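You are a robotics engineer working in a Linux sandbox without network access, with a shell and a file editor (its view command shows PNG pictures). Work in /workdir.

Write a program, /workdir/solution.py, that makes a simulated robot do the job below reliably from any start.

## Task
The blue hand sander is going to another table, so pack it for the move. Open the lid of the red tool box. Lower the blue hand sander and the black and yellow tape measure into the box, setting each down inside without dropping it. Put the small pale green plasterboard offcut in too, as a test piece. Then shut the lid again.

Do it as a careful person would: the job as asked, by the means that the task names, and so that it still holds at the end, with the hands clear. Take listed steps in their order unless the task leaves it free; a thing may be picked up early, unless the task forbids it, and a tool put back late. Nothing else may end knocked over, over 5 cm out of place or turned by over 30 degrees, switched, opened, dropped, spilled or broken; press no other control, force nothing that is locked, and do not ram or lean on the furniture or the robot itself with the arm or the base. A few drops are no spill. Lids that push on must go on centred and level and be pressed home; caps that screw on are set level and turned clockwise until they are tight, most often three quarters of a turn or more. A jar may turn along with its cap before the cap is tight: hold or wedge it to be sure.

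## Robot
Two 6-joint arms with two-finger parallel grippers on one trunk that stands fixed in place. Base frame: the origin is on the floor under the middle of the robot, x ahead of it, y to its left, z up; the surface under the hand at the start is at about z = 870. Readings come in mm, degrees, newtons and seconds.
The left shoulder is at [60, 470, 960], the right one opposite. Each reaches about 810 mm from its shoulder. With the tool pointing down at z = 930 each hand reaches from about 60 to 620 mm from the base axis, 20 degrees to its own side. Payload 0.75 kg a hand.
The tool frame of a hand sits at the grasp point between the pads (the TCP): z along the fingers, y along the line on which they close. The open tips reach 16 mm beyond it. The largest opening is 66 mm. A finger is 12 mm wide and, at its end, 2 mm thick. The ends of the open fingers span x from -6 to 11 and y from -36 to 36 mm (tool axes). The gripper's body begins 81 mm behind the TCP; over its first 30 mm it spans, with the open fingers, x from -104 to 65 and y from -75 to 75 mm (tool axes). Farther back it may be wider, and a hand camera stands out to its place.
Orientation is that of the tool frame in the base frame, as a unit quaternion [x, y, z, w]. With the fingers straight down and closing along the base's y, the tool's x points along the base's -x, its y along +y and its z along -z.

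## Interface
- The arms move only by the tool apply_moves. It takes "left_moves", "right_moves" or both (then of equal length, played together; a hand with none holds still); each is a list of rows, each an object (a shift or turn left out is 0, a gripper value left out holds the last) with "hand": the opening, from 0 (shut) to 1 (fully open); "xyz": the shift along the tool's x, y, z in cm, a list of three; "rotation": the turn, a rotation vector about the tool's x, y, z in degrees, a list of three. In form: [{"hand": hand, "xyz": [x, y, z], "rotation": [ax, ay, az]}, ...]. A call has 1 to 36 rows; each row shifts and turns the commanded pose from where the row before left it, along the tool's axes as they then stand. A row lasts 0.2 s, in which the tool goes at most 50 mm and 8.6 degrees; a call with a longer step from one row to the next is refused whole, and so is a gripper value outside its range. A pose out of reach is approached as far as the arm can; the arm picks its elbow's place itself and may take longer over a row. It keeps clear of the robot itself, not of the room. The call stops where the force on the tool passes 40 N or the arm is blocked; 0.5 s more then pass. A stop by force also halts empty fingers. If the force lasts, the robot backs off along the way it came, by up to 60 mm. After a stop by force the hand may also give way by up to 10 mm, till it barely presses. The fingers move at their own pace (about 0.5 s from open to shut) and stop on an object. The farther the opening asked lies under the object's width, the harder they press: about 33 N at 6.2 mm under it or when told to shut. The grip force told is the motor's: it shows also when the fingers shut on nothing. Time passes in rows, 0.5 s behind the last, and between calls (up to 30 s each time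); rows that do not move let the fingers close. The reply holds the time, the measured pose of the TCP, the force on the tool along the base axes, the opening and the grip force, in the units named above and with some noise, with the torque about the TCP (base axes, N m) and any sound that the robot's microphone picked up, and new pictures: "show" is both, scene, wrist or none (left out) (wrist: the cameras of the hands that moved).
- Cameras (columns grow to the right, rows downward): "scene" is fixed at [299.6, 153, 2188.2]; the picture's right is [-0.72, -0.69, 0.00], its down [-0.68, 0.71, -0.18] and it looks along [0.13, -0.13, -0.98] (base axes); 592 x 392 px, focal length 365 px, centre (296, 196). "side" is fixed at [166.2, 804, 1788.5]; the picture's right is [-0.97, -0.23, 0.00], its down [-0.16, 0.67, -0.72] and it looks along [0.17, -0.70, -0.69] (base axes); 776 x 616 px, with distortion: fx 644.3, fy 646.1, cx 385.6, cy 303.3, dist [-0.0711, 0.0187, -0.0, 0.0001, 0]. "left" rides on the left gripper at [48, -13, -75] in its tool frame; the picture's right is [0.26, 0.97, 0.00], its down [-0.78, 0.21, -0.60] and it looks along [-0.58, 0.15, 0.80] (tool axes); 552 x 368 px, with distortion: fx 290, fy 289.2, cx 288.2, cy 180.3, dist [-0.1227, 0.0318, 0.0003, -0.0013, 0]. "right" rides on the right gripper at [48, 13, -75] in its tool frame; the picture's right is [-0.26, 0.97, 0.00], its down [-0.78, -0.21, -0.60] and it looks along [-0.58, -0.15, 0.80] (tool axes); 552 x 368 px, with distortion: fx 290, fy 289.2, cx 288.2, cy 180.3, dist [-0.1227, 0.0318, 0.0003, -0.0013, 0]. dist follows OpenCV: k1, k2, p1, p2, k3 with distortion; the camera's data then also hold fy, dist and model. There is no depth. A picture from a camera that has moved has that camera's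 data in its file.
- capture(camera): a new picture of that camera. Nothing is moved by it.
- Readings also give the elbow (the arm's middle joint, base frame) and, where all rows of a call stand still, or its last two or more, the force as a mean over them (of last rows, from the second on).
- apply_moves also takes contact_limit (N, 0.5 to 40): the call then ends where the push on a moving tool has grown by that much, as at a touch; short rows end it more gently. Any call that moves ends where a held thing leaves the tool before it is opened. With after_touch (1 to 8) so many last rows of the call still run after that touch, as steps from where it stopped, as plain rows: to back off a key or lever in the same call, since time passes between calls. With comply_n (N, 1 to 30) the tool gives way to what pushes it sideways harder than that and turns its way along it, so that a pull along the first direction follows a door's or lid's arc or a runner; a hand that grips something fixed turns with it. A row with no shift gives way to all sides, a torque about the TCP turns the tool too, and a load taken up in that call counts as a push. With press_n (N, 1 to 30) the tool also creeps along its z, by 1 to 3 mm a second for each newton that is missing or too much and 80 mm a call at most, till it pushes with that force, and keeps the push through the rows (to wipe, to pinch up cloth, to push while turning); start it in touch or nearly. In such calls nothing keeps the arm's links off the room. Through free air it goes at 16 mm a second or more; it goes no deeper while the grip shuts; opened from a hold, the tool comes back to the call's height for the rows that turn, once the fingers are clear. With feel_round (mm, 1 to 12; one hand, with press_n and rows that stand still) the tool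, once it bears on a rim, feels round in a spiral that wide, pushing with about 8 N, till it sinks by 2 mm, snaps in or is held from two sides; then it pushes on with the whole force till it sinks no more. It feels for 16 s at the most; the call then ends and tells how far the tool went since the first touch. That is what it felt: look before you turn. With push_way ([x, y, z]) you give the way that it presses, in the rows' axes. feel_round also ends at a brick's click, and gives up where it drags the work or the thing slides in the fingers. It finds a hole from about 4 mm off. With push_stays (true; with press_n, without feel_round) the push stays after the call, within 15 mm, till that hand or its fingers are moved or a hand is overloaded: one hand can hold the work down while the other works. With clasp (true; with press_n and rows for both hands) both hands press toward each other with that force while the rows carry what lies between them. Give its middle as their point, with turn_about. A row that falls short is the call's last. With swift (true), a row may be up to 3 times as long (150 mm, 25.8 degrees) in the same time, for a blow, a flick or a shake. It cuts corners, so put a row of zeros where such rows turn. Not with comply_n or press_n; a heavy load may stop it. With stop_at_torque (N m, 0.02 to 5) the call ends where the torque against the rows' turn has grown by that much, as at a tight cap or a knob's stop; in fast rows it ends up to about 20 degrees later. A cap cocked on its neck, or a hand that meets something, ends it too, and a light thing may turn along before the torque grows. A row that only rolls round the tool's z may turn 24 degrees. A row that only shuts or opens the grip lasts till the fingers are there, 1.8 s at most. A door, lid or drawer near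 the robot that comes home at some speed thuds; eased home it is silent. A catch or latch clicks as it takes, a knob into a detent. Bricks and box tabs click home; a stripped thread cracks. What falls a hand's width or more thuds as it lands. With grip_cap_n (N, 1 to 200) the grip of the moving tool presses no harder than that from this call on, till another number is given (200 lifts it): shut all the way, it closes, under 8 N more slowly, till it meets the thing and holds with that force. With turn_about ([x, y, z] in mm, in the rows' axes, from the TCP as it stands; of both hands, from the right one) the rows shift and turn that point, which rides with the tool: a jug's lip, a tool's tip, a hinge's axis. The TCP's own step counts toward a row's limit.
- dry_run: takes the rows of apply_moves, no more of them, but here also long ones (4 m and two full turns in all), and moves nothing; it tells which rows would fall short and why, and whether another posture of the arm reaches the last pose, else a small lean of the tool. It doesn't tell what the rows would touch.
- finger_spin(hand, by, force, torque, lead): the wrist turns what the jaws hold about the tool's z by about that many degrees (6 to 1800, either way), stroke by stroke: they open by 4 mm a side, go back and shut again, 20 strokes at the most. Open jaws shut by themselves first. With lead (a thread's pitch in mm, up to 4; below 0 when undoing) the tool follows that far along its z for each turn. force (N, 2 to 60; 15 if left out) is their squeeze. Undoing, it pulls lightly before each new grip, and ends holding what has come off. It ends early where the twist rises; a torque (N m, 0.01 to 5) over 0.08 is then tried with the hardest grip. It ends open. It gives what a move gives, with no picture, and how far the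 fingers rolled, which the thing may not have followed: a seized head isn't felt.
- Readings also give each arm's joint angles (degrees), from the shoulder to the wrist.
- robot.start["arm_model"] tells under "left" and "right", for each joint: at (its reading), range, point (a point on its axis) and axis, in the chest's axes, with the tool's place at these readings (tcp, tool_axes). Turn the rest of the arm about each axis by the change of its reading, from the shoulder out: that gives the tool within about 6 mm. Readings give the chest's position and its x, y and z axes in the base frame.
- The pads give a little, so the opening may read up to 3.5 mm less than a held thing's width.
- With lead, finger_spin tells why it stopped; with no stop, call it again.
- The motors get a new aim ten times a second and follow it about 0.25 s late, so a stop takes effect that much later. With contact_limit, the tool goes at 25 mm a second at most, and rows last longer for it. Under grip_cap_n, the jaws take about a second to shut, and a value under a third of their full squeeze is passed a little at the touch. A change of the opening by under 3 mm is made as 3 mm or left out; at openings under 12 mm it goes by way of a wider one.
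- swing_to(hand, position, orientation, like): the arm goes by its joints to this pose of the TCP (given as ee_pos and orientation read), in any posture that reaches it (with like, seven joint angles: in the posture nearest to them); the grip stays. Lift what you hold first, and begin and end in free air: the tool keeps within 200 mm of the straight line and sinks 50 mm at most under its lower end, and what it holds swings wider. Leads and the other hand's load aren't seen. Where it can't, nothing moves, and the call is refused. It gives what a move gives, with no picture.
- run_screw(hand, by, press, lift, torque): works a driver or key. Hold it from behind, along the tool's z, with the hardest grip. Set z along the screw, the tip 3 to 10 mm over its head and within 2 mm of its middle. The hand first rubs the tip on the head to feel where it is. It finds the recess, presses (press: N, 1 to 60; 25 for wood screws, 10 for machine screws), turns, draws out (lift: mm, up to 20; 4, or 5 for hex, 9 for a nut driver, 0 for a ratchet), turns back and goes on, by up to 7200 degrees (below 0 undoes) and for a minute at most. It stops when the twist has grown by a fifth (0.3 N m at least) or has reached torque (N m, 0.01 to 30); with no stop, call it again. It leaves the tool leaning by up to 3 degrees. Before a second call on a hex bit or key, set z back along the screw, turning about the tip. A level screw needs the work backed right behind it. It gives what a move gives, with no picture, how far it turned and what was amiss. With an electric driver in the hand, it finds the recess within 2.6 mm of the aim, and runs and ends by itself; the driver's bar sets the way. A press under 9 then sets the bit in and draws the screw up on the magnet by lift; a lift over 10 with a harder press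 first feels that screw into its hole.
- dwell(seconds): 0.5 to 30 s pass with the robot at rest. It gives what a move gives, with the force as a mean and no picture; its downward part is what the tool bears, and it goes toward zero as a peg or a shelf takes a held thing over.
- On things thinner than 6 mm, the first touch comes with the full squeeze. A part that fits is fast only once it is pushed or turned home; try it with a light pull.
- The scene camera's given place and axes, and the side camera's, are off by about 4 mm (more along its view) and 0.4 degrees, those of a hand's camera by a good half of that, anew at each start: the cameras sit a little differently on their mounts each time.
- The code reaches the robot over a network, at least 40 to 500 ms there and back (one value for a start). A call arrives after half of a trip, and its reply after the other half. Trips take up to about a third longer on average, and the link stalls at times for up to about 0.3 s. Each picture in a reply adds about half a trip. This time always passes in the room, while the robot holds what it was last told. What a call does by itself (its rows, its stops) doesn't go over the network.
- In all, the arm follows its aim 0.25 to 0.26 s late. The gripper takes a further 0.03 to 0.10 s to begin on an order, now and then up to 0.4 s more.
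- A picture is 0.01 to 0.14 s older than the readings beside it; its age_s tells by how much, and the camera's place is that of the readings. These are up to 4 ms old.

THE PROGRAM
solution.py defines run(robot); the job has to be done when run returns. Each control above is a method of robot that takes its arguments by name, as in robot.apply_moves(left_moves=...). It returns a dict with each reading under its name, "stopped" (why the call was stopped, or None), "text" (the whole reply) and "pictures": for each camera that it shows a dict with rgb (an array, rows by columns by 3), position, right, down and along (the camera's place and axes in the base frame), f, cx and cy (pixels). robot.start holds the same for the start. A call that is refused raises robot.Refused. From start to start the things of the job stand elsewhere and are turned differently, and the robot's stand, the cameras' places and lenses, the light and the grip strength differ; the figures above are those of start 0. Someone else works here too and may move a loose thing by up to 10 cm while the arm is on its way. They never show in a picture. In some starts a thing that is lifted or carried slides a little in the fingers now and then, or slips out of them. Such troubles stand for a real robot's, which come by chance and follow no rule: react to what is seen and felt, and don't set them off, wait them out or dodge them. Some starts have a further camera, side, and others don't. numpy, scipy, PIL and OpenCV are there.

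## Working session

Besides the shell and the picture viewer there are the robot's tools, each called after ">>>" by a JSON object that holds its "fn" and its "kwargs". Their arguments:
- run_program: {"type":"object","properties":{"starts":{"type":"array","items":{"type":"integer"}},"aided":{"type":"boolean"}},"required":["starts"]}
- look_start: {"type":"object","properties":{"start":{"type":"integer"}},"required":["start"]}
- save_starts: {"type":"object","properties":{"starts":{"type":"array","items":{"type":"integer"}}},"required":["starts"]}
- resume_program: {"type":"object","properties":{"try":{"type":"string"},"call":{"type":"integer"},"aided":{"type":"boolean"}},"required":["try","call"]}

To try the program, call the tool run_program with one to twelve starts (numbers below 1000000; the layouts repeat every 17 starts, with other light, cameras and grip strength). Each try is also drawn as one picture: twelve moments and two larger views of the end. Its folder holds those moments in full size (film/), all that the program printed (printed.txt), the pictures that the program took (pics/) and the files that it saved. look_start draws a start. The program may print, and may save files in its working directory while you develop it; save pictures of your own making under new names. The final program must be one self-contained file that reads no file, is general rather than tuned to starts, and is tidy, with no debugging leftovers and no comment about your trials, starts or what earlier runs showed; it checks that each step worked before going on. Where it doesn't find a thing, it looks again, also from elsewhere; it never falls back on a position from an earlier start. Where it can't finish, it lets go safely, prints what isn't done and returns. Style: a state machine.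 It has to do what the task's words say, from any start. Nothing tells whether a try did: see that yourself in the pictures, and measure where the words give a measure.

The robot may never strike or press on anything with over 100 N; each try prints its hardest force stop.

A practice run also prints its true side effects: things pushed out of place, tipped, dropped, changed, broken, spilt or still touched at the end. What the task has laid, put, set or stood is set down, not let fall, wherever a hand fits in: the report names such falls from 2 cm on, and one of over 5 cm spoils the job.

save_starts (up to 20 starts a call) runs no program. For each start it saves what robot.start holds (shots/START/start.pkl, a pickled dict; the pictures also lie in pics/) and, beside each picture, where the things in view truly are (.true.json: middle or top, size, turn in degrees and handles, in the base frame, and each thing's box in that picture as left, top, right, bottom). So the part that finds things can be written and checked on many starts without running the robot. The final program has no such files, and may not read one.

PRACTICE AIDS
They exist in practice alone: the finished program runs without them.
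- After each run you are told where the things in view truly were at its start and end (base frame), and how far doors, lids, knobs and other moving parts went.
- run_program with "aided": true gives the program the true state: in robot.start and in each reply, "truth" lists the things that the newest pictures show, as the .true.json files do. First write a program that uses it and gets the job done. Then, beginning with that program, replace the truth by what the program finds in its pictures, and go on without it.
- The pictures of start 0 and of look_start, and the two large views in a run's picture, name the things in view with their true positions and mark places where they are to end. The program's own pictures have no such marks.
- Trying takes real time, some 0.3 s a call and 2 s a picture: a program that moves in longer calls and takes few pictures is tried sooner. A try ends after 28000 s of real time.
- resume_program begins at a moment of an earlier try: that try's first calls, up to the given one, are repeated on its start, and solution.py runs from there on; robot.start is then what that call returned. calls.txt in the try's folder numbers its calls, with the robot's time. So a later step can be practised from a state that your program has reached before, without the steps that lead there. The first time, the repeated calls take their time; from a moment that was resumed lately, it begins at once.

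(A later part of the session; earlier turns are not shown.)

```bash
cd /workdir && cat src/30_vision.py && sed -n 296,320p src/70_job.py
```

```text
# ---------------------------------------------------------------------------- vision

# Each colour measure is higher on the thing than around it, by about the given contrast.
COLOURS = {
    "red": (lambda r, g, b: (r - g - 0.7 * np.maximum(g - b, 0)) / (r + 15), 0.14),
    "dark red": (lambda r, g, b: -np.log(r + 15), 0.10),
    "brick": (lambda r, g, b: (r - g) / (r + 15), 0.07),
    "blue": (lambda r, g, b: (b - r) / (np.maximum(b, r) + 15), 0.25),
    "green": (lambda r, g, b: np.maximum(g - r - np.maximum(b - g, 0), -0.02 * g) / (g + 15), 0.06),
    "not brown": (lambda r, g, b: np.minimum(g - r, 0) / (r + 15), 0.08),
    "yellow": (lambda r, g, b: (g - b - np.maximum(r - 1.35 * g, 0)) / (r + 40), 0.20),
    "black": (lambda r, g, b: -np.log(b + 15), 0.30),
}


class View:
    """One picture with its camera, whose given pose is moved by the correction. doubt tells how
    far off the view may put a thing: along x, y and z, and turned about them."""

    def __init__(self, picture, correction, doubt):
        self.rgb = cv2.GaussianBlur(np.asarray(picture["rgb"], np.float32), (0, 0), 0.7)
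        self.position = position(correction @ shift(picture["position"]))
        self.axes = correction[:3, :3] @ np.column_stack([picture["right"], picture["down"], picture["along"]])
        self.doubt = doubt
        self.focal = np.array([picture["f"], picture.get("fy", picture["f"])], float)
        self.centre = np.array([picture["cx"], picture["cy"]], float)
        self.lens = np.array(picture.get("dist", np.zeros(5)), float)
        self.size = np.array(self.rgb.shape[1::-1])
        self.hidden = np.zeros(self.rgb.shape[:2], np.uint8)
        self.colours = {}

    def colour(self, name):
        if name not in self.colours:
            self.colours[name] = COLOURS[name][0](*cv2.split(self.rgb))
        return self.colours[name]

    def local(self, points):
        return (points - self.position) @ self.axes

    def pixels(self, local):
        x, y = (local[:, :2] / np.maximum(local[:, 2:], 1.0)).T
        k1, k2, p1, p2, k3 = self.lens
        rr = x * x + y * y
        scale = 1 + rr * (k1 + rr * (k2 + rr * k3))
        bent = np.column_stack([x * scale + 2 * p1 * x * y + p2 * (rr + 2 * x * x),
                                y * scale + p1 * (rr + 2 * y * y) + 2 * p2 * x * y])
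        return self.centre + self.focal * bent

    def reach(self, point, distance):
        """How many pixels a distance spans at a point."""
        return min(60, math.ceil(distance * self.focal[0] / length(point - self.position)))

    def on_level(self, pixels, z):
        """Where the rays through these pixels meet the level z."""
        camera = np.array([[self.focal[0], 0, self.centre[0]], [0, self.focal[1], self.centre[1]], [0, 0, 1]])
        flat = cv2.undistortPoints(np.array(pixels, float).reshape(-1, 1, 2), camera, self.lens)[:, 0]
        rays = np.column_stack([flat, np.ones(len(flat))]) @ self.axes.T
        return self.position + rays * ((z - self.position[2]) / np.minimum(rays[:, 2:], -1e-3))

    def look_up(self, layer, pixels):
        column, row = np.clip(np.round(pixels), 0, self.size - 1).astype(int).T
        return layer[row, column]

    def shows(self, pixels):
        return np.all((pixels > 1) & (pixels < self.size - 2), axis=1) & (self.look_up(self.hidden, pixels) == 0)

    def share_shown(self, points):
        return self.shows(self.pixels(self.local(points))).mean()

    def colour_at(self, name, points):
        return self.look_up(self.colour(name), self.pixels(self.local(points)))

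    def outline(self, points, spacing):
        """Samples on the outline of a convex body, as rows of weights on its points, in two
        slightly offset sets whose difference runs clockwise round the body."""
        local = self.local(points)
        ahead = np.flatnonzero(local[:, 2] > 10 + 0.25 * np.hypot(local[:, 0], local[:, 1]))
        if len(ahead) < 3:
            return np.zeros((2, 0, len(points)))
        flat = local[ahead, :2] / local[ahead, 2:] * self.focal
        hull = cv2.convexHull(flat.astype(np.float32), returnPoints=False)[:, 0]
        after = np.roll(hull, -1)
        lengths = length(flat[after] - flat[hull]) + 1e-6
        marks = np.arange(spacing / 2, lengths.sum(), spacing)
        edge = np.searchsorted(np.cumsum(lengths), marks)
        share = 1 - (np.cumsum(lengths)[edge] - marks) / lengths[edge]
        first, second = ahead[hull[edge]], ahead[after[edge]]
        share = share * local[first, 2] / (share * local[first, 2] + (1 - share) * local[second, 2])
        weights = np.zeros((2, len(marks), len(points)))
        for layer, t in zip(weights, (share, share + 1e-3)):
            layer[np.arange(len(marks)), first] += 1 - t
            layer[np.arange(len(marks)), second] += t
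        return weights

    def hide(self, points, margin):
        samples = self.outline(points, 8)[0]
        if len(samples) > 2:
            polygon = np.round(self.pixels(self.local(samples @ points))).astype(np.int32)
            cv2.fillPoly(self.hidden, [polygon], 1)
            cv2.polylines(self.hidden, [polygon], True, 1, 2 * margin)

    def edges(self, points, colour, reach, spacing):
        """Seeks, within reach pixels of a body's outline, where the colour drops off outward."""
        here, beside = self.outline(points, spacing)
        pixels = self.pixels(self.local(here @ points))
        along = self.pixels(self.local(beside @ points)) - pixels
        normals = np.column_stack([along[:, 1], -along[:, 0]]) / (np.hypot(*along.T)[:, None] + 1e-12)
        seen = self.shows(pixels)
        here, pixels, normals = here[seen], pixels[seen], normals[seen]
        if not len(here):
            return here, pixels, normals, np.zeros(0)
        width = max(2, reach // 4)
        steps = np.arange(-reach - width, reach + width + 1)
        track = pixels[:, None] + normals[:, None] * steps[:, None]
        profile = cv2.remap(self.colour(colour), track.astype(np.float32), None, cv2.INTER_LINEAR)
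        blind = ~self.shows(track.reshape(-1, 2)).reshape(profile.shape)
        kernel = np.r_[np.ones(width), 0, -np.ones(width)][None] / width
        drop = cv2.filter2D(profile, -1, kernel)[:, width:-width] / COLOURS[colour][1]
        drop[cv2.dilate(blind.astype(np.uint8), np.ones((1, 2 * width + 1)))[:, width:-width] > 0] = 0
        steps = steps[width:-width]
        best = np.argmax(drop * np.exp(-0.7 * (steps / reach) ** 2), axis=1)
        rows = np.arange(len(best))
        for _ in range(2):
            best = np.clip(best, 1, len(steps) - 2)
            best += np.argmax([drop[rows, best + k] for k in (-1, 0, 1)], axis=0) - 1
        best = np.clip(best, 1, len(steps) - 2)
        before, peak, after = (drop[rows, best + k] for k in (-1, 0, 1))
        offset = steps[best] + np.clip((after - before) / (2 * np.maximum(2 * peak - before - after, 1e-6)), -1, 1)
        return here, pixels + normals * offset[:, None], normals, np.clip(peak, 0, 1) ** 2

    def blobs(self, colour, threshold, z):
        """Patches of a colour, each as points on the level z, with its area there."""
        mask = (self.colour(colour) > threshold) & (self.hidden == 0)
        count, labels, stats, _ = cv2.connectedComponentsWithStats(mask.astype(np.uint8))
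        for k in range(1, count):
            if stats[k, cv2.CC_STAT_AREA] >= 4:
                points = self.on_level(np.argwhere(labels == k)[:, ::-1], z)
                ray = np.median(points, axis=0) - self.position
                yield points, len(points) * length(ray) ** 3 / abs(ray[2]) / self.focal.prod()


class Fit:
    """Adjusts the parameters of a model till its outlines lie on the edges in a view.

    model(x) gives a list of (points of a convex body, colour); guess and doubt are the mean and
    the spread of what is known beforehand. quality is the share of the outline that was matched.
    """

    def __init__(self, view, model, guess, doubt, reach, spacing=3.0):
        self.x = guess = np.array(guess, float)
        doubt = np.array(doubt, float)
        self.quality = self.matched = 0.0
        tolerance = max(1.5, spacing / 3)
        reaches = [math.ceil(tolerance + 1)] * 2
        while reaches[0] < reach:
            reaches.insert(0, math.ceil(reaches[0] * 1.5))
        for reach in [reaches[0]] + reaches:
            found = [view.edges(points, colour, reach, spacing) for points, colour in model(self.x)]
            targets, normals, strength = (np.concatenate([f[k] for f in found]) for k in (1, 2, 3))
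            if len(targets) < 8:
                self.quality = self.matched = 0.0
                return

            def misses(x):
                points = np.vstack([f[0] @ body for f, (body, _) in zip(found, model(x))])
                return np.sum((view.pixels(view.local(points)) - targets) * normals, axis=1)

            miss = misses(self.x)
            slopes = np.column_stack([(misses(self.x + 0.01 * e) - miss) / 0.01 for e in np.eye(len(guess))])
            step = np.zeros(len(guess))
            for scale in np.array([1.0, 0.5, 0.3, 0.25]) * reach:
                weights = strength / (1 + ((miss + slopes @ step) / scale) ** 2) ** 2 / (0.4 * reach + 0.6) ** 2
                certainty = slopes.T @ (slopes * weights[:, None]) + np.diag(doubt ** -2)
                step = np.linalg.solve(certainty, (guess - self.x) / doubt ** 2 - slopes.T @ (weights * miss))
            self.x = self.x + step
            self.matched = float(np.sum(strength / (1 + ((miss + slopes @ step) / tolerance) ** 4)))
            self.quality = self.matched / len(targets)


def quality(fit):
    return fit.quality


            seeds = [pose @ spin(Z, twist) @ inverse(pose) @ self.box.pose for twist in (-8, 0, 8)]
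            fit = max((Box(seed, self.box.angle).fit(view, 30, 0) for seed in seeds), key=lambda fit: fit.matched)
            true_pose = self.box.pose @ inverse(fit.box.pose) @ pose
            if fit.quality < 0.55 or length(position(true_pose) - position(pose)) > 35:
                raise Setback(f"the {arm.side} hand does not see the lid where it should be")
            arm.calibrate(true_pose)
            self.park()
        return self.decide

    def decide(self):
        """Chooses the next step of the job."""
        waiting = [thing for thing in self.things if not thing.packed]
        lid_open = self.box.angle == Box.OPEN
        self.choose_lid_hands()
        if lid_open and self.choose_retaking():
            return self.approach
        if not waiting:
            return self.take_open_lid if lid_open else self.finish
        least = GRAZING_MARGIN if self.dead_ends else TIGHT_MARGIN
        for wanted, most_shifts in ((FAIR_MARGIN, 2), (least, 6)):
            if lid_open and self.choose_move(waiting[0], True, wanted):
                return self.approach
            awkward = waiting[0] if lid_open else self.first_awkward(waiting, wanted)
            if awkward is None:
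                return self.raise_lid
```

```bash
cd /workdir && cat src/10_geometry.py src/40_things.py
```

```text
"""Pack the hand sander, the tape measure and the plasterboard offcut into the red tool box.

One hand raises the lid by its carrying handle, the other takes it over by a side wall and swings
it open; shutting runs the other way round. A thing that can't go straight into the box is first
set aside or drawn nearer. Things are found by fitting their outlines in the fixed cameras, and
again in the hand's camera just before each grasp. Lengths are in mm, angles in degrees, and poses
are 4 x 4 matrices (or stacks of them) in the base frame.
"""
import itertools
import math

import cv2
import numpy as np
from scipy.spatial.transform import Rotation

# ---------------------------------------------------------------------------- geometry

X, Y, Z = np.eye(3)
inverse = np.linalg.inv


def length(vector):
    return np.linalg.norm(vector, axis=-1)


def unit(vector):
    return np.asarray(vector, float) / length(vector)[..., None]


def shift(vector):
    pose = np.tile(np.eye(4), np.shape(vector)[:-1] + (1, 1))
    pose[..., :3, 3] = vector
    return pose


def spin(axis, angle=1.0):
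    """A turn by the rotation vector axis * angle."""
    vector = np.asarray(axis, float) * np.asarray(angle, float)[..., None]
    pose = shift(np.zeros_like(vector))
    turns = Rotation.from_rotvec(vector.reshape(-1, 3), degrees=True).as_matrix()
    pose[..., :3, :3] = turns.reshape(vector.shape + (3,))
    return pose


def position(pose):
    return pose[..., :3, 3]


def rotation(pose):
    return Rotation.from_matrix(pose[..., :3, :3]).as_rotvec(degrees=True)


def heading(vector):
    return np.degrees(np.arctan2(vector[..., 1], vector[..., 0]))


def aimed(point, z, y):
    """The tool at a point, with its fingers along z, closing as nearly along y as they can."""
    z = unit(z)
    y = unit(y - z * (y @ z))
    pose = shift(point)
    pose[:3, :3] = np.column_stack([np.cross(y, z), y, z])
    return pose


def turned(pose, turn):
    """A pose turned about its own origin, in the axes of the base."""
    return shift(position(pose)) @ turn @ shift(-position(pose)) @ pose


def placed(points, pose):
    return points @ np.swapaxes(pose[..., :3, :3], -1, -2) + pose[..., None, :3, 3]


def between(a, b, step=20.0, turn=5.0):
    """Poses on the straight way from a (left out) to b."""
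    way, twist = position(b) - position(a), rotation(inverse(a) @ b)
    count = max(1, math.ceil(max(length(way) / step, length(twist) / turn)))
    shares = np.arange(1, count + 1) / count
    return shift(way * shares[:, None]) @ a @ spin(twist, shares)


def grid(*values):
    return np.array(list(itertools.product(*values)), float)


def ring(radius, start=0, end=360, count=25):
    angles = np.radians(np.linspace(start, end, count))
    return radius * np.column_stack([np.cos(angles), np.sin(angles)])


def prism(outline, axis, *levels):
    """Points of a flat outline, repeated at the given levels along one axis."""
    return np.vstack([np.insert(outline, axis, level, axis=1) for level in levels])


def rounded_rectangle(centre, half, radius):
    corners = ((1, 1), (-1, 1), (-1, -1), (1, -1))
    return np.vstack([centre + (np.array(half) - radius) * corner + ring(radius, 90 * k, 90 * k + 90, 5)
                      for k, corner in enumerate(corners)])


# ---------------------------------------------------------------------------- the things

TABLE = 870.0
FIXED_CAMERA_DOUBT = (20, 20, 1, 0.2, 0.2, 15)
HAND_CAMERA_DOUBT = (15, 15, 6, 2.5, 2.5, 10)
LOAD_DOUBT = (12, 12, 8, 5, 5, 4)


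def nudged(pose, x):
    return shift(x[:3]) @ turned(pose, spin(x[3:6]))


def on_table(point, yaw):
    return shift([point[0], point[1], TABLE]) @ spin(Z, yaw)


def in_work_area(point):
    return 200 < point[0] < 900 and abs(point[1]) < 750


def long_heading(points):
    spread = np.cov(points[:, :2].T)
    return math.degrees(math.atan2(2 * spread[0, 1], spread[0, 0] - spread[1, 1])) / 2


class Thing:
    """A thing to pack. Its frame has the origin under its middle, x along it and z up.

    parts are its coloured convex bodies; it is sought as a patch of one colour, given as
    (colour, threshold, middle of the patch, least area, largest area), and may lie at any of the
    yaws to that patch. A fit counts from the least quality on. The fingers close along y, where it
    is width thick, in one of the grasps; unless it is round there, they square it up. Its berth
    is its place in the box, if it has one.
    """

    def __init__(self, name, blocks, parts, patch, yaws, least_quality, width, grasps, berth=None, is_round=False):
        self.name, self.blocks, self.parts = name, blocks, parts
        self.patch, self.yaws, self.least_quality = patch, yaws, least_quality
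        self.width, self.grasps, self.berth, self.is_round = width, grasps, berth, is_round
        self.low, self.high = np.min(blocks, axis=(0, 1)), np.max(blocks, axis=(0, 1))
        self.flat, self.opening = self.high[2] < 20, min(width + 22, OPEN_GAP)
        self.pose, self.found, self.packed = None, False, False
        self.shifts, self.falls, self.failed_grasps = 0, 0, []

    def corners(self):
        """Points all round its foot and along its top."""
        along = np.linspace(self.low[0], self.high[0], 2 + int(self.high[0] / 15))
        return np.vstack([grid(along, (self.low[1], 0, self.high[1]), (0,)), grid(along, (0,), (self.high[2],))])

    def tipping(self, grasp):
        """By how much the closing fingers tip it about its x."""
        return 0 if self.is_round else np.degrees(np.arctan(grasp[..., 2, 1] / grasp[..., 1, 1]))

    def fit(self, view, seed, distance):
        """The fit that starts from a pose which may be off by the distance."""
        fit = Fit(view, lambda x: [(placed(points, nudged(seed, x)), colour) for points, colour in self.parts],
                  np.zeros(6), view.doubt, view.reach(position(seed), distance), view.reach(position(seed), 3) + 1)
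        fit.pose = nudged(seed, fit.x)
        return fit

    def right_way_round(self, view, fit):
        """The fit, or the one turned end for end about its patch if that is better."""
        off_middle = self.patch[2][0]
        if not off_middle:
            return fit
        reverse = self.fit(view, fit.pose @ shift(2 * off_middle * X) @ spin(Z, 180), 12)
        return reverse if reverse.quality > fit.quality + 0.02 else fit

    def seeds(self, view):
        """Rough poses for each patch of the thing's colour."""
        colour, threshold, middle, least, most = self.patch
        return [on_table(points.mean(axis=0), long_heading(points) + yaw) @ shift([-middle[0], 0, 0])
                for points, area in view.blobs(colour, threshold, TABLE + middle[2])
                if least < area < most and in_work_area(points.mean(axis=0)) for yaw in self.yaws]

    def search(self, view):
        """The best fit anywhere in the view, or None."""
        fits = [self.fit(view, seed, 25) for seed in self.seeds(view)]
        return max((fit for fit in fits if fit.quality > max(self.least_quality, 0.55)
                    and view.share_shown(placed(self.corners(), fit.pose)) > 0.6), key=quality, default=None)


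def grasps_at(point, beyond, rolls):
    """Tool poses from above, pitched and rolled about a point that lies this far beyond the TCP."""
    roll, pitch, flip = grid(rolls, range(-48, 49, 6), (0, 180)).T
    return shift(point) @ spin(X, roll) @ spin(Y, 180 + pitch) @ spin(Z, flip) @ shift(-beyond * Z)


def things_to_pack():
    handle = prism(ring(15) + (0, 68), 0, -85, 28.6)
    plate = grid((-86, 85), (-40, 40), (0, 10))
    case = np.vstack([prism(np.vstack([ring(34, 0, 180, 11) + (0, 32), grid((-35, 35), (0, 20))]), 1, -14.5, 14.5),
                      prism(ring(26, count=13) + (0, 32), 1, -17, 17)])
    slab = grid((-35, 35), (-25, 25), (0, 12))
    return [
        Thing("hand sander", [((-86, -40, 0), (86, 40, 11)), ((-86, -15, 0), (58, 15, 83))],
              [(handle, "blue"), (plate, "brick")], ("blue", 0.2, (-28, 0, 70), 1000, 9000), (0, 180), 0.6,
              30, grasps_at((-10, 0, 68), -3, range(-30, 31, 10)), berth=(-35, 85), is_round=True),
        Thing("tape measure", [((-36, -17, 0), (36, 17, 45)), ((-26, -17, 0), (26, 17, 67))],
              [(case, "black")], ("yellow", 0.28, (0, 0, 45), 30, 4000), (0, 45, 90, 135), 0.42,
              33, grasps_at((0, 0, 41), 6, range(-20, 21, 10)), berth=(40, -25)),
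        Thing("plasterboard offcut", [((-35, -25, 0), (35, 25, 12))],
              [(slab[1::2], "green"), (slab, "not brown")], ("green", 0.04, (0, 0, 14), 1000, 6000), (0, 60, 120), 0.45,
              50, grasps_at((0, 0, 3), 13, (0,)))]


class Box:
    """The tool box. Its frame has the origin under its middle, x towards the hinge and z up.
    The lid's frame lies in the hinge and has the same axes while the lid is shut."""

    HINGE = shift([107, 0, 124])
    RIM, FLOOR, TIPS_OPEN, OPEN = 123, 5, 85, 105
    BODY = np.vstack([prism(rounded_rectangle((0, 0), (96.5, 193.5), 16), 2, 0),
                      prism(rounded_rectangle((0, 0), (105, 198), 16), 2, RIM)])
    LID = np.vstack([prism(rounded_rectangle((-107, 0), (104.5 - inset, 198.5 - inset), max(16 - inset, 1)), 2, z)
                     for inset, z in ((0, 0), (0, 39.5), (5, 51.5), (17, 56.5))])
    PATCHES = [grid((-171, -43), (99 * sign, 179 * sign), (56.5,)) for sign in (1, -1)]

    def __init__(self, pose, angle):
        self.pose, self.angle = pose, angle

    def lid(self, angle=None):
        return self.pose @ self.HINGE @ spin(Y, self.angle if angle is None else angle)

    def covers(self, point):
        return bool(np.all(np.abs(position(inverse(self.pose) @ shift(point))[:2]) < (100, 195)))

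    def fit(self, view, distance, angle_doubt):
        """The fit that starts from this box, which may be off by the distance, and its lid by the doubt."""
        top_shows = position(inverse(self.lid()) @ shift(view.position))[2] > 90

        def moved(x):
            return Box(nudged(self.pose, x), self.angle + angle_doubt * x[6])

        def model(x):
            box = moved(x)
            lid = box.lid()
            return ([(placed(self.LID, lid), "red")]
                    + [(placed(patch, lid), "dark red") for patch in self.PATCHES if top_shows]
                    + ([(placed(self.BODY, box.pose), "black")] if self.angle > 60 else []))

        middle = position(self.pose @ shift(150 * Z))
        fit = Fit(view, model, np.zeros(7), view.doubt + (1,), view.reach(middle, distance), 5)
        fit.box = moved(fit.x)
        return fit

    def resting_fit(self, view, distance, angle_doubt):
        """Like fit, but a lid that is found near one of its stops is taken to rest on it."""
        fit = self.fit(view, distance, angle_doubt)
        if angle_doubt and not 6 < fit.box.angle < self.TIPS_OPEN:
            return Box(fit.box.pose, 0 if fit.box.angle <= 6 else self.OPEN).fit(view, 15, 0)
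        return fit

    @classmethod
    def fits(cls, view, angles):
        """The fits that start from each large red patch, with the lid at each of the angles."""
        for angle in angles:
            middle = position(cls(np.eye(4), angle).lid() @ shift([-107, 0, 35]))
            for points, area in view.blobs("red", 0.36, TABLE + middle[2]):
                if area > 12000 and in_work_area(points.mean(axis=0)):
                    corners = cv2.boxPoints(cv2.minAreaRect(points[:, :2].astype(np.float32)))
                    side = max(np.diff(corners[:3], axis=0), key=length)
                    seed = on_table(corners.mean(axis=0), heading(side) % 180 - 90) @ shift([-middle[0], 0, 0])
                    yield cls(seed, angle).resting_fit(view, 35, 4)
```

```bash
cd /workdir && cat src/60_arm.py src/20_kinematics.py; cat dev/g3.py; cat dev/g2.py; cat dev/mc.py
```

```text
# ---------------------------------------------------------------------------- driving an arm


class Setback(Exception):
    """A step did not go as planned."""


def usual_trailing(lean):
    """By how much each joint trails its command while its angle falls, and while it grows."""
    return np.array([[-0.2, -1.1 - 0.024 * lean, -0.4, -0.3, -0.4, -0.3],
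                     [0.1, 0.5 - 0.007 * lean, 0.4, 0.4, 0.3, 0.2]])


class Arm:
    """One arm. Its readings are off by errors of the wrist joints and of the shoulder's place,
    which it learns from a look at the box. Its commands lead each joint by what friction and sag
    take away; that depends on whether the joint's angle is growing."""

    def __init__(self, robot, side):
        self.robot, self.side = robot, side
        self.sign = 1 if side == "left" else -1
        self.shoulder, self.joint_errors = SHOULDERS[side], np.zeros(6)
        self.calibrated = False
        self.read(robot.start)
        self.forget_goal()
        self.home, self.home_posture = self.goal, self.posture

    def read(self, reply):
        point, quaternion, angles = (reply[f"{self.side}_{name}"] for name in ("ee_pos", "orientation", "joint angles"))
        self.posture = {"position": point, "orientation": quaternion, "like": angles}
        self.reading = shift(point) @ spin(Rotation.from_quat(quaternion).as_rotvec(degrees=True))
        self.wrist_flipped = angles[5] < 0
        self.gap = reply[f"{self.side}_finger_gap"]
        self.upward_force = reply[f"{self.side}_wrist_force"][2]
        self.report = reply.get("text", "")

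    def forget_goal(self):
        self.command, self.goal = self.reading, self.pose()
        self.growing, self.more_trailing = np.full(6, 0.5), np.zeros((2, 6))

    def pose(self):
        return tool_of(self.shoulder, joints_of(SHOULDERS[self.side], self.reading) + self.joint_errors)

    def above(self, pose):
        return position(self.pose())[2] - position(pose)[2]

    def links(self):
        """The corners of the hand and the arm, as a few convex bodies."""
        tool = self.pose()
        joints = self.shoulder, position(elbow_of(self.shoulder, joints_of(self.shoulder, tool))), wrist_of(tool)
        cube = grid((-45, 45), (-45, 45), (-45, 45))
        hand = grid((-104, 65), (-40, 40), (-200, -75)), grid((-25, 25), (-75, 75), (-105, 0))
        limbs = [np.vstack([cube + a, cube + b]) for a, b in zip(joints, joints[1:])]
        return limbs + [placed(part, tool) for part in hand]

    def calibrate(self, true_pose):
        """Takes the hand's true pose at the present reading."""
        self.shoulder = SHOULDERS[self.side] + wrist_of(true_pose) - wrist_of(self.reading)
        self.joint_errors = joints_of(self.shoulder, true_pose) - joints_of(SHOULDERS[self.side], self.reading)
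        self.goal, self.calibrated = true_pose, True

    def send(self, rows, **options):
        """Plays the rows; tells whether their poses were all within reach."""
        reply = self.robot.apply_moves(**{f"{self.side}_moves": rows}, **options)
        self.read(reply)
        if reply["stopped"]:
            self.forget_goal()
            raise Setback(f"the {self.side} arm was stopped ({reply['stopped']})")
        reached = "out of reach" not in self.report
        if not reached:
            self.swing_to(self.posture)
        return reached

    def swing_to(self, posture):
        """Goes to a posture by the joints, which also makes its command known again."""
        self.read(self.robot.swing_to(hand=self.side, **posture))
        self.forget_goal()

    def joints_for(self, goal):
        return joints_of(self.shoulder, leaned(self.shoulder, goal, FULL_REACH))

    def joint_misses(self):
        return self.joints_for(self.goal) - joints_of(self.shoulder, self.pose())

    def push(self, *goals, step=20.0):
        """Goes straight from goal to goal, by at most step millimetres a row."""
        way = [self.goal]
        for goal in goals:
            way.extend(between(way[-1], goal, step, step / 4.5))
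        postures = self.joints_for(np.array(way)) - self.joint_errors
        rows = []
        for last, joints in zip(postures, postures[1:]):
            self.growing = np.clip(self.growing + 2 * (joints - last), 0, 1)
            falling, growing = usual_trailing(joints[1]) + self.more_trailing
            aim = tool_of(SHOULDERS[self.side], joints + falling + self.growing * (growing - falling))
            for part in between(self.command, aim, 45, 8):
                change = inverse(self.command) @ part
                rows.append({"xyz": (position(change) / 10).tolist(), "rotation": rotation(change).tolist()})
                self.command = part
        self.goal = way[-1]
        for first in range(0, len(rows), 36):
            if not self.send(rows[first:first + 36]):
                raise Setback(f"the {self.side} arm fell short")

    def move(self, *goals, step=20.0):
        """Like push, but with nothing in the way, so that the next move can make up for the miss."""
        self.push(*goals, step=step)
        shares = np.array([1 - self.growing, self.growing])
        self.more_trailing = np.clip(self.more_trailing + 0.9 * shares * self.joint_misses(), -3, 3)

    def settle(self, within=2.5):
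        """Brings the hand to its goal."""
        for _ in range(4):
            miss = inverse(self.goal) @ self.pose()
            if length(position(miss)) < within and length(rotation(miss)) < 2:
                return
            misses = self.joint_misses()
            self.growing = np.where(np.abs(misses) > 0.25, misses > 0, self.growing)
            self.move(self.goal)

    def relax(self):
        """Stops pressing on what the hand touches."""
        self.goal = self.pose()
        self.push(self.goal)

    def blocked(self):
        """Whether something has held the hand up on its way down."""
        return self.above(self.goal) > 6 and self.upward_force > 12

    def land(self, goal):
        """Comes down to a goal, and on in small steps till the hand or its load rests on something.
        Tells how far above the goal that was."""
        self.push(shift(14 * Z) @ goal, step=8)
        heights = [np.inf] * 3
        for _ in range(20):
            heights.append(self.above(goal))
            lag = position(self.reading)[2] - position(self.command)[2]
            felt = heights[-3] - heights[-1] < 3 and self.upward_force > 11
            stalled = heights[-4] - heights[-1] < 2.5 and lag > 5
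            if felt or stalled or lag > 18:
                self.relax()
                return heights[-1]
            self.push(shift(-3 * Z) @ self.goal)
        raise Setback(f"the {self.side} hand found nothing to rest on")

    def wait(self):
        self.send([{}, {}])

    def grip(self, gap, force=200):
        self.send([{"hand": float(np.clip(gap / OPEN_GAP, 0, 1))}, {}], grip_cap_n=force)

    def view(self, doubt=HAND_CAMERA_DOUBT):
        picture = self.robot.capture(camera=self.side)["pictures"][self.side]
        view = View(picture, self.pose() @ inverse(self.reading), doubt)
        for sign in (1, -1):
            view.hide(placed(finger(self.gap, sign, range(0, 80, 15)), self.pose()), 12)
        return view


# ---------------------------------------------------------------------------- the arm's build

SHOULDERS = {"left": np.array([60.0, 470, 960]), "right": np.array([60.0, -470, 960])}
UPPER_ARM, FOREARM, HAND = 305.9, 300.0, 200.0
EASY_REACH, FULL_REACH = 584.0, 598.0
LOWEST_JOINTS = np.array([-165, -85, 0, -165, 14, -160])
HIGHEST_JOINTS = np.array([165, 75, 155, 165, 120, 160])
OPEN_GAP = 66.0


def wrist_of(tool):
    return position(tool) - HAND * tool[..., :3, 2]


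def joints_of(shoulder, tool):
    """Azimuth, lean of the upper arm, bend of the elbow and the three wrist angles."""
    wrist = wrist_of(tool) - shoulder
    bend = np.arccos(np.clip((length(wrist) ** 2 - UPPER_ARM ** 2 - FOREARM ** 2) / (2 * UPPER_ARM * FOREARM), -1, 1))
    lean = (np.arctan2(length(wrist[..., :2]), wrist[..., 2])
            - np.arctan2(FOREARM * np.sin(bend), UPPER_ARM + FOREARM * np.cos(bend)))
    azimuth, lean, bend = heading(wrist), np.degrees(lean), np.degrees(bend)
    rest = spin(Y, -lean - bend) @ spin(Z, -azimuth) @ tool
    return np.stack([azimuth, lean, bend, heading(rest[..., :3, 2]),
                     np.degrees(np.arccos(np.clip(rest[..., 2, 2], -1, 1))),
                     heading(rest[..., 2, :3] * (-1, 1, 1))], axis=-1)


def elbow_of(shoulder, joints):
    return shift(shoulder) @ spin(Z, joints[..., 0]) @ spin(Y, joints[..., 1]) @ shift(UPPER_ARM * Z)


def tool_of(shoulder, joints):
    wrist = elbow_of(shoulder, joints) @ spin(Y, joints[..., 2]) @ shift(FOREARM * Z)
    return wrist @ spin(Z, joints[..., 3]) @ spin(Y, joints[..., 4]) @ spin(Z, joints[..., 5]) @ shift(HAND * Z)


def slack(shoulder, tool):
    """How far inside its range of easy postures the arm is; below 0 the pose is out of reach."""
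    joints = joints_of(shoulder, tool)
    room = np.minimum(joints - LOWEST_JOINTS, HIGHEST_JOINTS - joints).min(axis=-1)
    return np.minimum(room, EASY_REACH + 1 - length(wrist_of(tool) - shoulder))


def leaned(shoulder, tool, reach=EASY_REACH):
    """The pose, with the tool leaned about its grasp point as far as it takes to reach it."""
    back, to_shoulder = -tool[..., :3, 2], shoulder - position(tool)
    far = length(to_shoulder)
    allowed = np.arccos(np.clip((far ** 2 + HAND ** 2 - reach ** 2) / (2 * HAND * far), -1, 1))
    angle = np.arccos(np.clip(np.sum(back * to_shoulder, axis=-1) / far, -1, 1))
    return turned(tool, spin(unit(np.cross(back, to_shoulder) + 1e-9), np.degrees(np.maximum(angle - allowed, 0))))


def finger(gap, sign, depths):
    """Corners of a finger in the tool frame, at these depths behind its tip."""
    corners = np.vstack([grid((-2 - 0.1 * d, 8.4 + 0.22 * d), (0, 2 + 0.38 * d), (16 - d,)) for d in depths])
    return (corners + gap / 2 * Y) * (1, sign, 1)


from lib import *
S=pickle.load(open('/tmp/starts.pkl','rb'))
P=grid(range(300,621,10),range(-700,701,10),(TABLE+25,)); out=[]
for k,st in S.items():
    class R: start=st
    v=View(st['pictures']['scene'],np.eye(4),FIXED_CAMERA_DOUBT)
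    for s in SHOULDERS:
        for l in Arm(R,s).links(): v.hide(l,1)
    t={x['name']:x for x in st['truth']}
    if 'steel pipe' not in t: continue
    px,py,_=t['steel pipe']['centre']
    pix=v.pixels(v.local(P)); r,g,b=v.look_up(v.rgb,pix).T; ok=v.shows(pix); m=np.log((r+5)/(b+5))
    free=np.ones(len(P),bool)
    for n in ('hand sander','tape measure','plasterboard offcut'):
        if n in t: free&=length(P[:,:2]-t[n]['centre'][:2])>(130 if n[0]=='h' else 70)
    free&=np.abs(P[:,1]-t["fitter's tool box"]['centre'][1])>290
    pipe=ok&(np.abs(P[:,1]-py)<18)&(P[:,0]>px-200)
    bare=ok&free&(P[:,1]<py-55)&(P[:,0]>px-220)&(P[:,0]<px+60)
    if pipe.sum()<5 or bare.sum()<20: print(k,pipe.sum(),bare.sum()); continue
    ref=np.median(m[ok]); ref2=np.percentile(m[ok],30)
    out.append([ref,ref2,*np.percentile(m[pipe],[50,90]),*np.percentile(m[bare],[2,50])])
A=np.array(out); print(len(A))
for nm,ref in (('abs',0*A[:,0]),('median',A[:,0]),('p30',A[:,1])):
    print(nm,'pipe50 pipe90 bare2 bare50'); print(np.percentile(A[:,2:]-ref[:,None],[0,5,50,95,100],axis=0))
print(np.percentile(A[:,4]-A[:,3],[0,5,50]))
from lib import *
S=pickle.load(open('/tmp/starts.pkl','rb'))
keys=list(S)[int(sys.argv[1])::int(sys.argv[2])][:12]; ims=[]
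xs,ys=np.arange(900,200,-4),np.arange(800,-800,-4); P=grid(xs,ys,(TABLE+20,))
for k in keys:
    st=S[k]
    class R: start=st
    v=View(st['pictures']['scene'],np.eye(4),FIXED_CAMERA_DOUBT)
    for s in SHOULDERS:
        for l in Arm(R,s).links(): v.hide(l,1)
    px=v.pixels(v.local(P)); rgb=v.look_up(v.rgb,px); ok=v.shows(px)
    r,g,b=rgb.T; m=np.log((r+10)/(b+10))
    a=np.where(ok[:,None],rgb,(0,0,120)).reshape(len(xs),len(ys),3)
    c=np.where(ok[:,None],np.clip(128+(m-np.median(m[ok]))[:,None]*400,0,255)*np.ones(3),(0,0,120)).reshape(len(xs),len(ys),3)
    ims.append(np.hstack([a,c]))
im=np.vstack([np.hstack(ims[i:i+2]) for i in range(0,12,2)]).astype(np.uint8); cv2.imwrite('../view/a.png',im[:,:,::-1]); print(keys)
# mc.py MODE N [seeds] : offline rehearsal of Job.decide. MODE: lay (17 layouts + noise), mov (+ one thing moved), rnd (random layouts), rmov
import os; os.environ['OMP_NUM_THREADS']='1'; os.environ['OPENBLAS_NUM_THREADS']='1'
from lib import *
import time,multiprocessing as mp,collections
START=load(0)
SCENE=View(START['pictures']['scene'],np.eye(4),FIXED_CAMERA_DOUBT); SCENE.hidden[:]=1
class R:
    start=START
    class Refused(Exception): pass
def gap(box,things,t,pose):
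    room=Room(Box(box.pose,0),[(o.pose,lo,hi) for o in things if o is not t and o.pose is not None and not o.packed for lo,hi in o.blocks])
    if box.covers(position(pose)): return -1
    return room.distance(placed(t.corners(),pose)).min()
def setup(mode,seed):
    g=np.random.default_rng(seed); j=Job(R); j.scene=SCENE
    for a in j.arms: a.calibrated=True; a.shoulder=a.shoulder+g.normal(0,5,3)
    if mode in('lay','mov'):
        tr=truth(seed%17); b=truebox(tr); j.box=Box(shift([*g.normal(0,3,2),0])@turned(b,spin(Z,g.normal(0,.5))),0)
        for t in j.things:
            p=truepose(tr[t.name]); t.pose=on_table(position(p)[:2]+g.normal(0,3,2),heading(p[:3,0])+g.normal(0,3))
    else:
        j.box=Box(on_table((g.uniform(360,472),g.uniform(-120,48)),g.uniform(-20,20)),0)
        for t,(xs,ys) in zip(j.things,(((355,505),(205,425)),((290,555),(-497,-298)),((590,726),(-497,-280)))):
            while True:
                t.pose=on_table((g.uniform(*xs),g.uniform(*ys)),g.uniform(0,360))
                if gap(j.box,j.things,t,t.pose)>22: break
    return g,j
def one(a):
    mode,seed,verbose=a
    g,j=setup(mode,seed); log=[]; ms=[]; t0=time.time()
    txt=f"box {position(j.box.pose)[:2].round()} {heading(j.box.pose[:3,0]):.0f} "+' '.join(f"{position(t.pose)[:2].round()} {heading(t.pose[:3,0]):.0f}" for t in j.things)
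    victim=j.things[g.integers(3)] if 'mov' in mode else None; delay=g.integers(2) if victim and victim.flat else 0
    res='LOOP'
    for step in range(30):
        try: s=j.decide().__name__
        except Setback as e: log.append('setback'); continue
        if s=='finish': res='ok'; break
        if s=='give_up': res='GIVEUP'; break
        if s in('raise_lid','take_open_lid'):
            j.box=Box(shift([*g.normal(0,4,2),0])@turned(j.box.pose,spin(Z,g.normal(0,.7))) if not any(t.packed for t in j.things) else j.box.pose,105 if s=='raise_lid' else 0); log.append('open' if s=='raise_lid' else 'shut'); continue
        t,arm=j.thing,j.arm; k=t.name.split()[-1][0].replace('m','t')
        if t is victim and (delay==0 or j.into_box):
            victim=None
            for _ in range(100):
                p=shift(spin(Z,g.uniform(0,360))[:3,0]*g.uniform(50,100))@turned(t.pose,spin(Z,g.uniform(-10,10)))
                if gap(j.box,j.things,t,p)>25 and position(p)[0]>290 and position(p)[0]<800: break
            t.pose=p; log.append(f'MOVED{k}{position(p)[:2].round().astype(int)}'); continue
        if t is victim: delay-=1
        tool=t.pose@j.grasp
        look=tool@LOOK if j.pull is None else look_pose(position(t.pose),tool)
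        if free_way(arm.shoulder,j.room(arm),arm.home,look,66,None) is None: log.append('NOWAY1')
        if j.pull is not None:
            t.pose=shift(j.pull*(1-22/length(j.pull)))@turned(t.pose,spin(Z,g.uniform(-15,15))); log.append(f'drag{k}{length(j.pull):.0f}'); t.shifts+=1; continue
        room=j.room(arm,t); m1=room.margin(arm.shoulder,tool,t.opening)
        hold=j.grasp
        end=j.spot@hold; m2=room.margin(arm.shoulder,end,t.width+RELEASE_PLAY); ms+=[m1,m2]
        if free_way(arm.shoulder,room,raised(arm.shoulder,tool,(LIFT_HEIGHT,))[0],way_in(arm.shoulder,end)[0 if j.into_box else -3],t.width,placed(t.corners(),inverse(hold))) is None: log.append('NOWAY2')
        t.pose,t.packed=j.spot,j.into_box; t.shifts+=1
        if not j.into_box: t.pose=shift([*g.normal(0,3,2),0])@t.pose
        if free_way(arm.shoulder,j.room(arm),way_out(arm.shoulder,end)[-1 if j.into_box else 2],arm.home,66,None) is None: log.append('NOWAY3')
        log.append(f"{'P' if j.into_box else 'stage'}{k}({m1:.0f},{m2:.0f}{',tip' if t.tipping(j.grasp) and abs(t.tipping(j.grasp))>1 else ''})")
    if res=='ok' and any('NOWAY' in l for l in log): res='noway'
    return seed,res,min(ms or [0]),log,txt,time.time()-t0
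if __name__=='__main__':
    mode=sys.argv[1]; seeds=eval(sys.argv[2]); seeds=range(seeds) if isinstance(seeds,int) else seeds
    with mp.Pool(2) as P: Rs=P.map(one,[(mode,s,0) for s in seeds],1)
    for seed,res,m,log,txt,dt in Rs:
        if res!='ok' or len(Rs)<=20 or len(log)>8 or m<10 or 'tip' in ''.join(log): print(seed,res,txt,' '.join(log[:14]))
    print(collections.Counter(r[1] for r in Rs),'margins',np.percentile([r[2] for r in Rs],[0,5,25,50]).round(),'time',np.mean([r[5] for r in Rs]).round(1))
    print(collections.Counter(l[:6] if l.startswith('stage') else l[:4] for r in Rs if r[1]=='ok' for l in r[3] if l[0] not in 'PM'))
```

```bash
cd /workdir/dev && ls -la /tmp/starts.pkl; cat g1.py; cat lib.py; cat build.sh; python g2.py 0 13; ls ../runs | tail -30
```

```text
-rw-r--r-- 1 agent agent 659599059 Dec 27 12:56 /tmp/starts.pkl
# start scenes of many runs
from lib import *
import os
out={}
for d in sorted(glob.glob('../runs/0[1-4]*')):
    if not os.path.exists(d+'/log.pkl') or d.split('start')[1] in out: continue
    try: st,log=pickle.load(open(d+'/log.pkl','rb'))
    except Exception as e: continue
    if 'truth' not in st or st['clock']>0: continue
    out[d.split('start')[1]]=st
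pickle.dump(out,open('/tmp/starts.pkl','wb')); print(len(out))
import sys,glob; sys.path.insert(0,'/workdir/dev')
from common import *
for _f in sorted(glob.glob('/workdir/src/*.py')): exec(compile(open(_f).read().replace('self.matched / len(targets)','self.matched / len(targets); self.marks = targets, strength, miss + slopes @ step; self.certainty = certainty'),_f,'exec'))
np.set_printoptions(suppress=True,linewidth=200,precision=2)
def draw(view,fit,sc=1):
    im=cv2.resize(view.rgb.astype(np.uint8),None,fx=sc,fy=sc,interpolation=cv2.INTER_CUBIC)
    if fit is not None and fit.quality>0:
        for (u,v),s,m in zip(*fit.marks):
            cv2.circle(im,(int((u+.5)*sc),int((v+.5)*sc)),1 if sc>1 else 0,(0,255,0) if s>.5 and abs(m)<1 else (255,0,255),-1)
    return im
def wire(im,view,parts,sc=1,col=(0,255,255)):
    for pts,_ in parts:
        w=view.outline(pts,3)[0]
        for u,v in view.pixels(view.local(w@pts)): cv2.circle(im,(int((u+.5)*sc),int((v+.5)*sc)),0,col,-1)
    return im
def joint(views,model,shape,sdoubt,guesses,doubt,reach,spacing=3,rounds=3):
    shape=np.array(shape,float); ns=len(shape)
    for it in range(rounds):
        H=np.zeros((ns,ns)); g=np.zeros(ns); fits=[]
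        for k,v in enumerate(views):
            f=Fit(v,lambda x:model(k,x[:ns],x[ns:]),np.r_[shape,guesses[k]],np.r_[sdoubt,doubt],reach,spacing); fits.append(f)
            if f.quality<0.3: continue
            I=np.linalg.inv(np.linalg.inv(f.certainty)[:ns,:ns]); g+=I@(f.x[:ns]-shape); H+=I-np.diag(np.array(sdoubt,float)**-2)
        shape=shape+np.linalg.solve(H+np.diag(np.array(sdoubt,float)**-2),g)
        print(shape,np.round(np.mean([f.quality for f in fits]),3))
    return shape,fits
def handpose(r,side):
    T=shift(np.array(r[side+'_ee_pos'])); T[:3,:3]=Rotation.from_quat(r[side+'_orientation']).as_matrix(); return T
def truebox(t):
    l=t["fitter's tool box lid"]; v=np.array(l['pivot'])-np.array(l['handles'][0]); a1=np.arctan2(v[1],v[0])
    a2=np.arctan2(-l['axis'][0],l['axis'][1]); a=(a1+a2)/2
    c=(np.array(l['pivot'])+np.array(l['handles'][0]))/2
    return shift([c[0],c[1],870.])@spin(Z,np.degrees(a))
def truepose(t):
    return shift([*t['centre'][:2],t['foot_top_z'][0]])@spin(Z,t['yaw'])
#!/bin/sh
# build.sh [final | extra files]
cd /workdir
if [ "$1" = final ]; then cat src/*.py > solution.py; else cat src/*.py dev/trace.py "$@" | sed "s|self.matched / len(targets)|&; self.marks = targets, strength, miss + slopes @ step|" > solution.py; fi
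python3 -m py_compile solution.py && rm -rf __pycache__
['0', '14', '24', '39', '52', '65', '78', '91', '104', '117', '130', '143']
039_start7006
039_start8007
039_start9008
040_start8007
041_start8007
042_start8007
043_start174
043_start175
043_start176
043_start177
043_start178
043_start179
043_start180
043_start181
043_start183
043_start186
043_start187
043_start8007
044_start188
044_start189
044_start190
044_start191
044_start192
044_start193
044_start194
044_start195
044_start196
044_start200
044_start203
044_start8007
```

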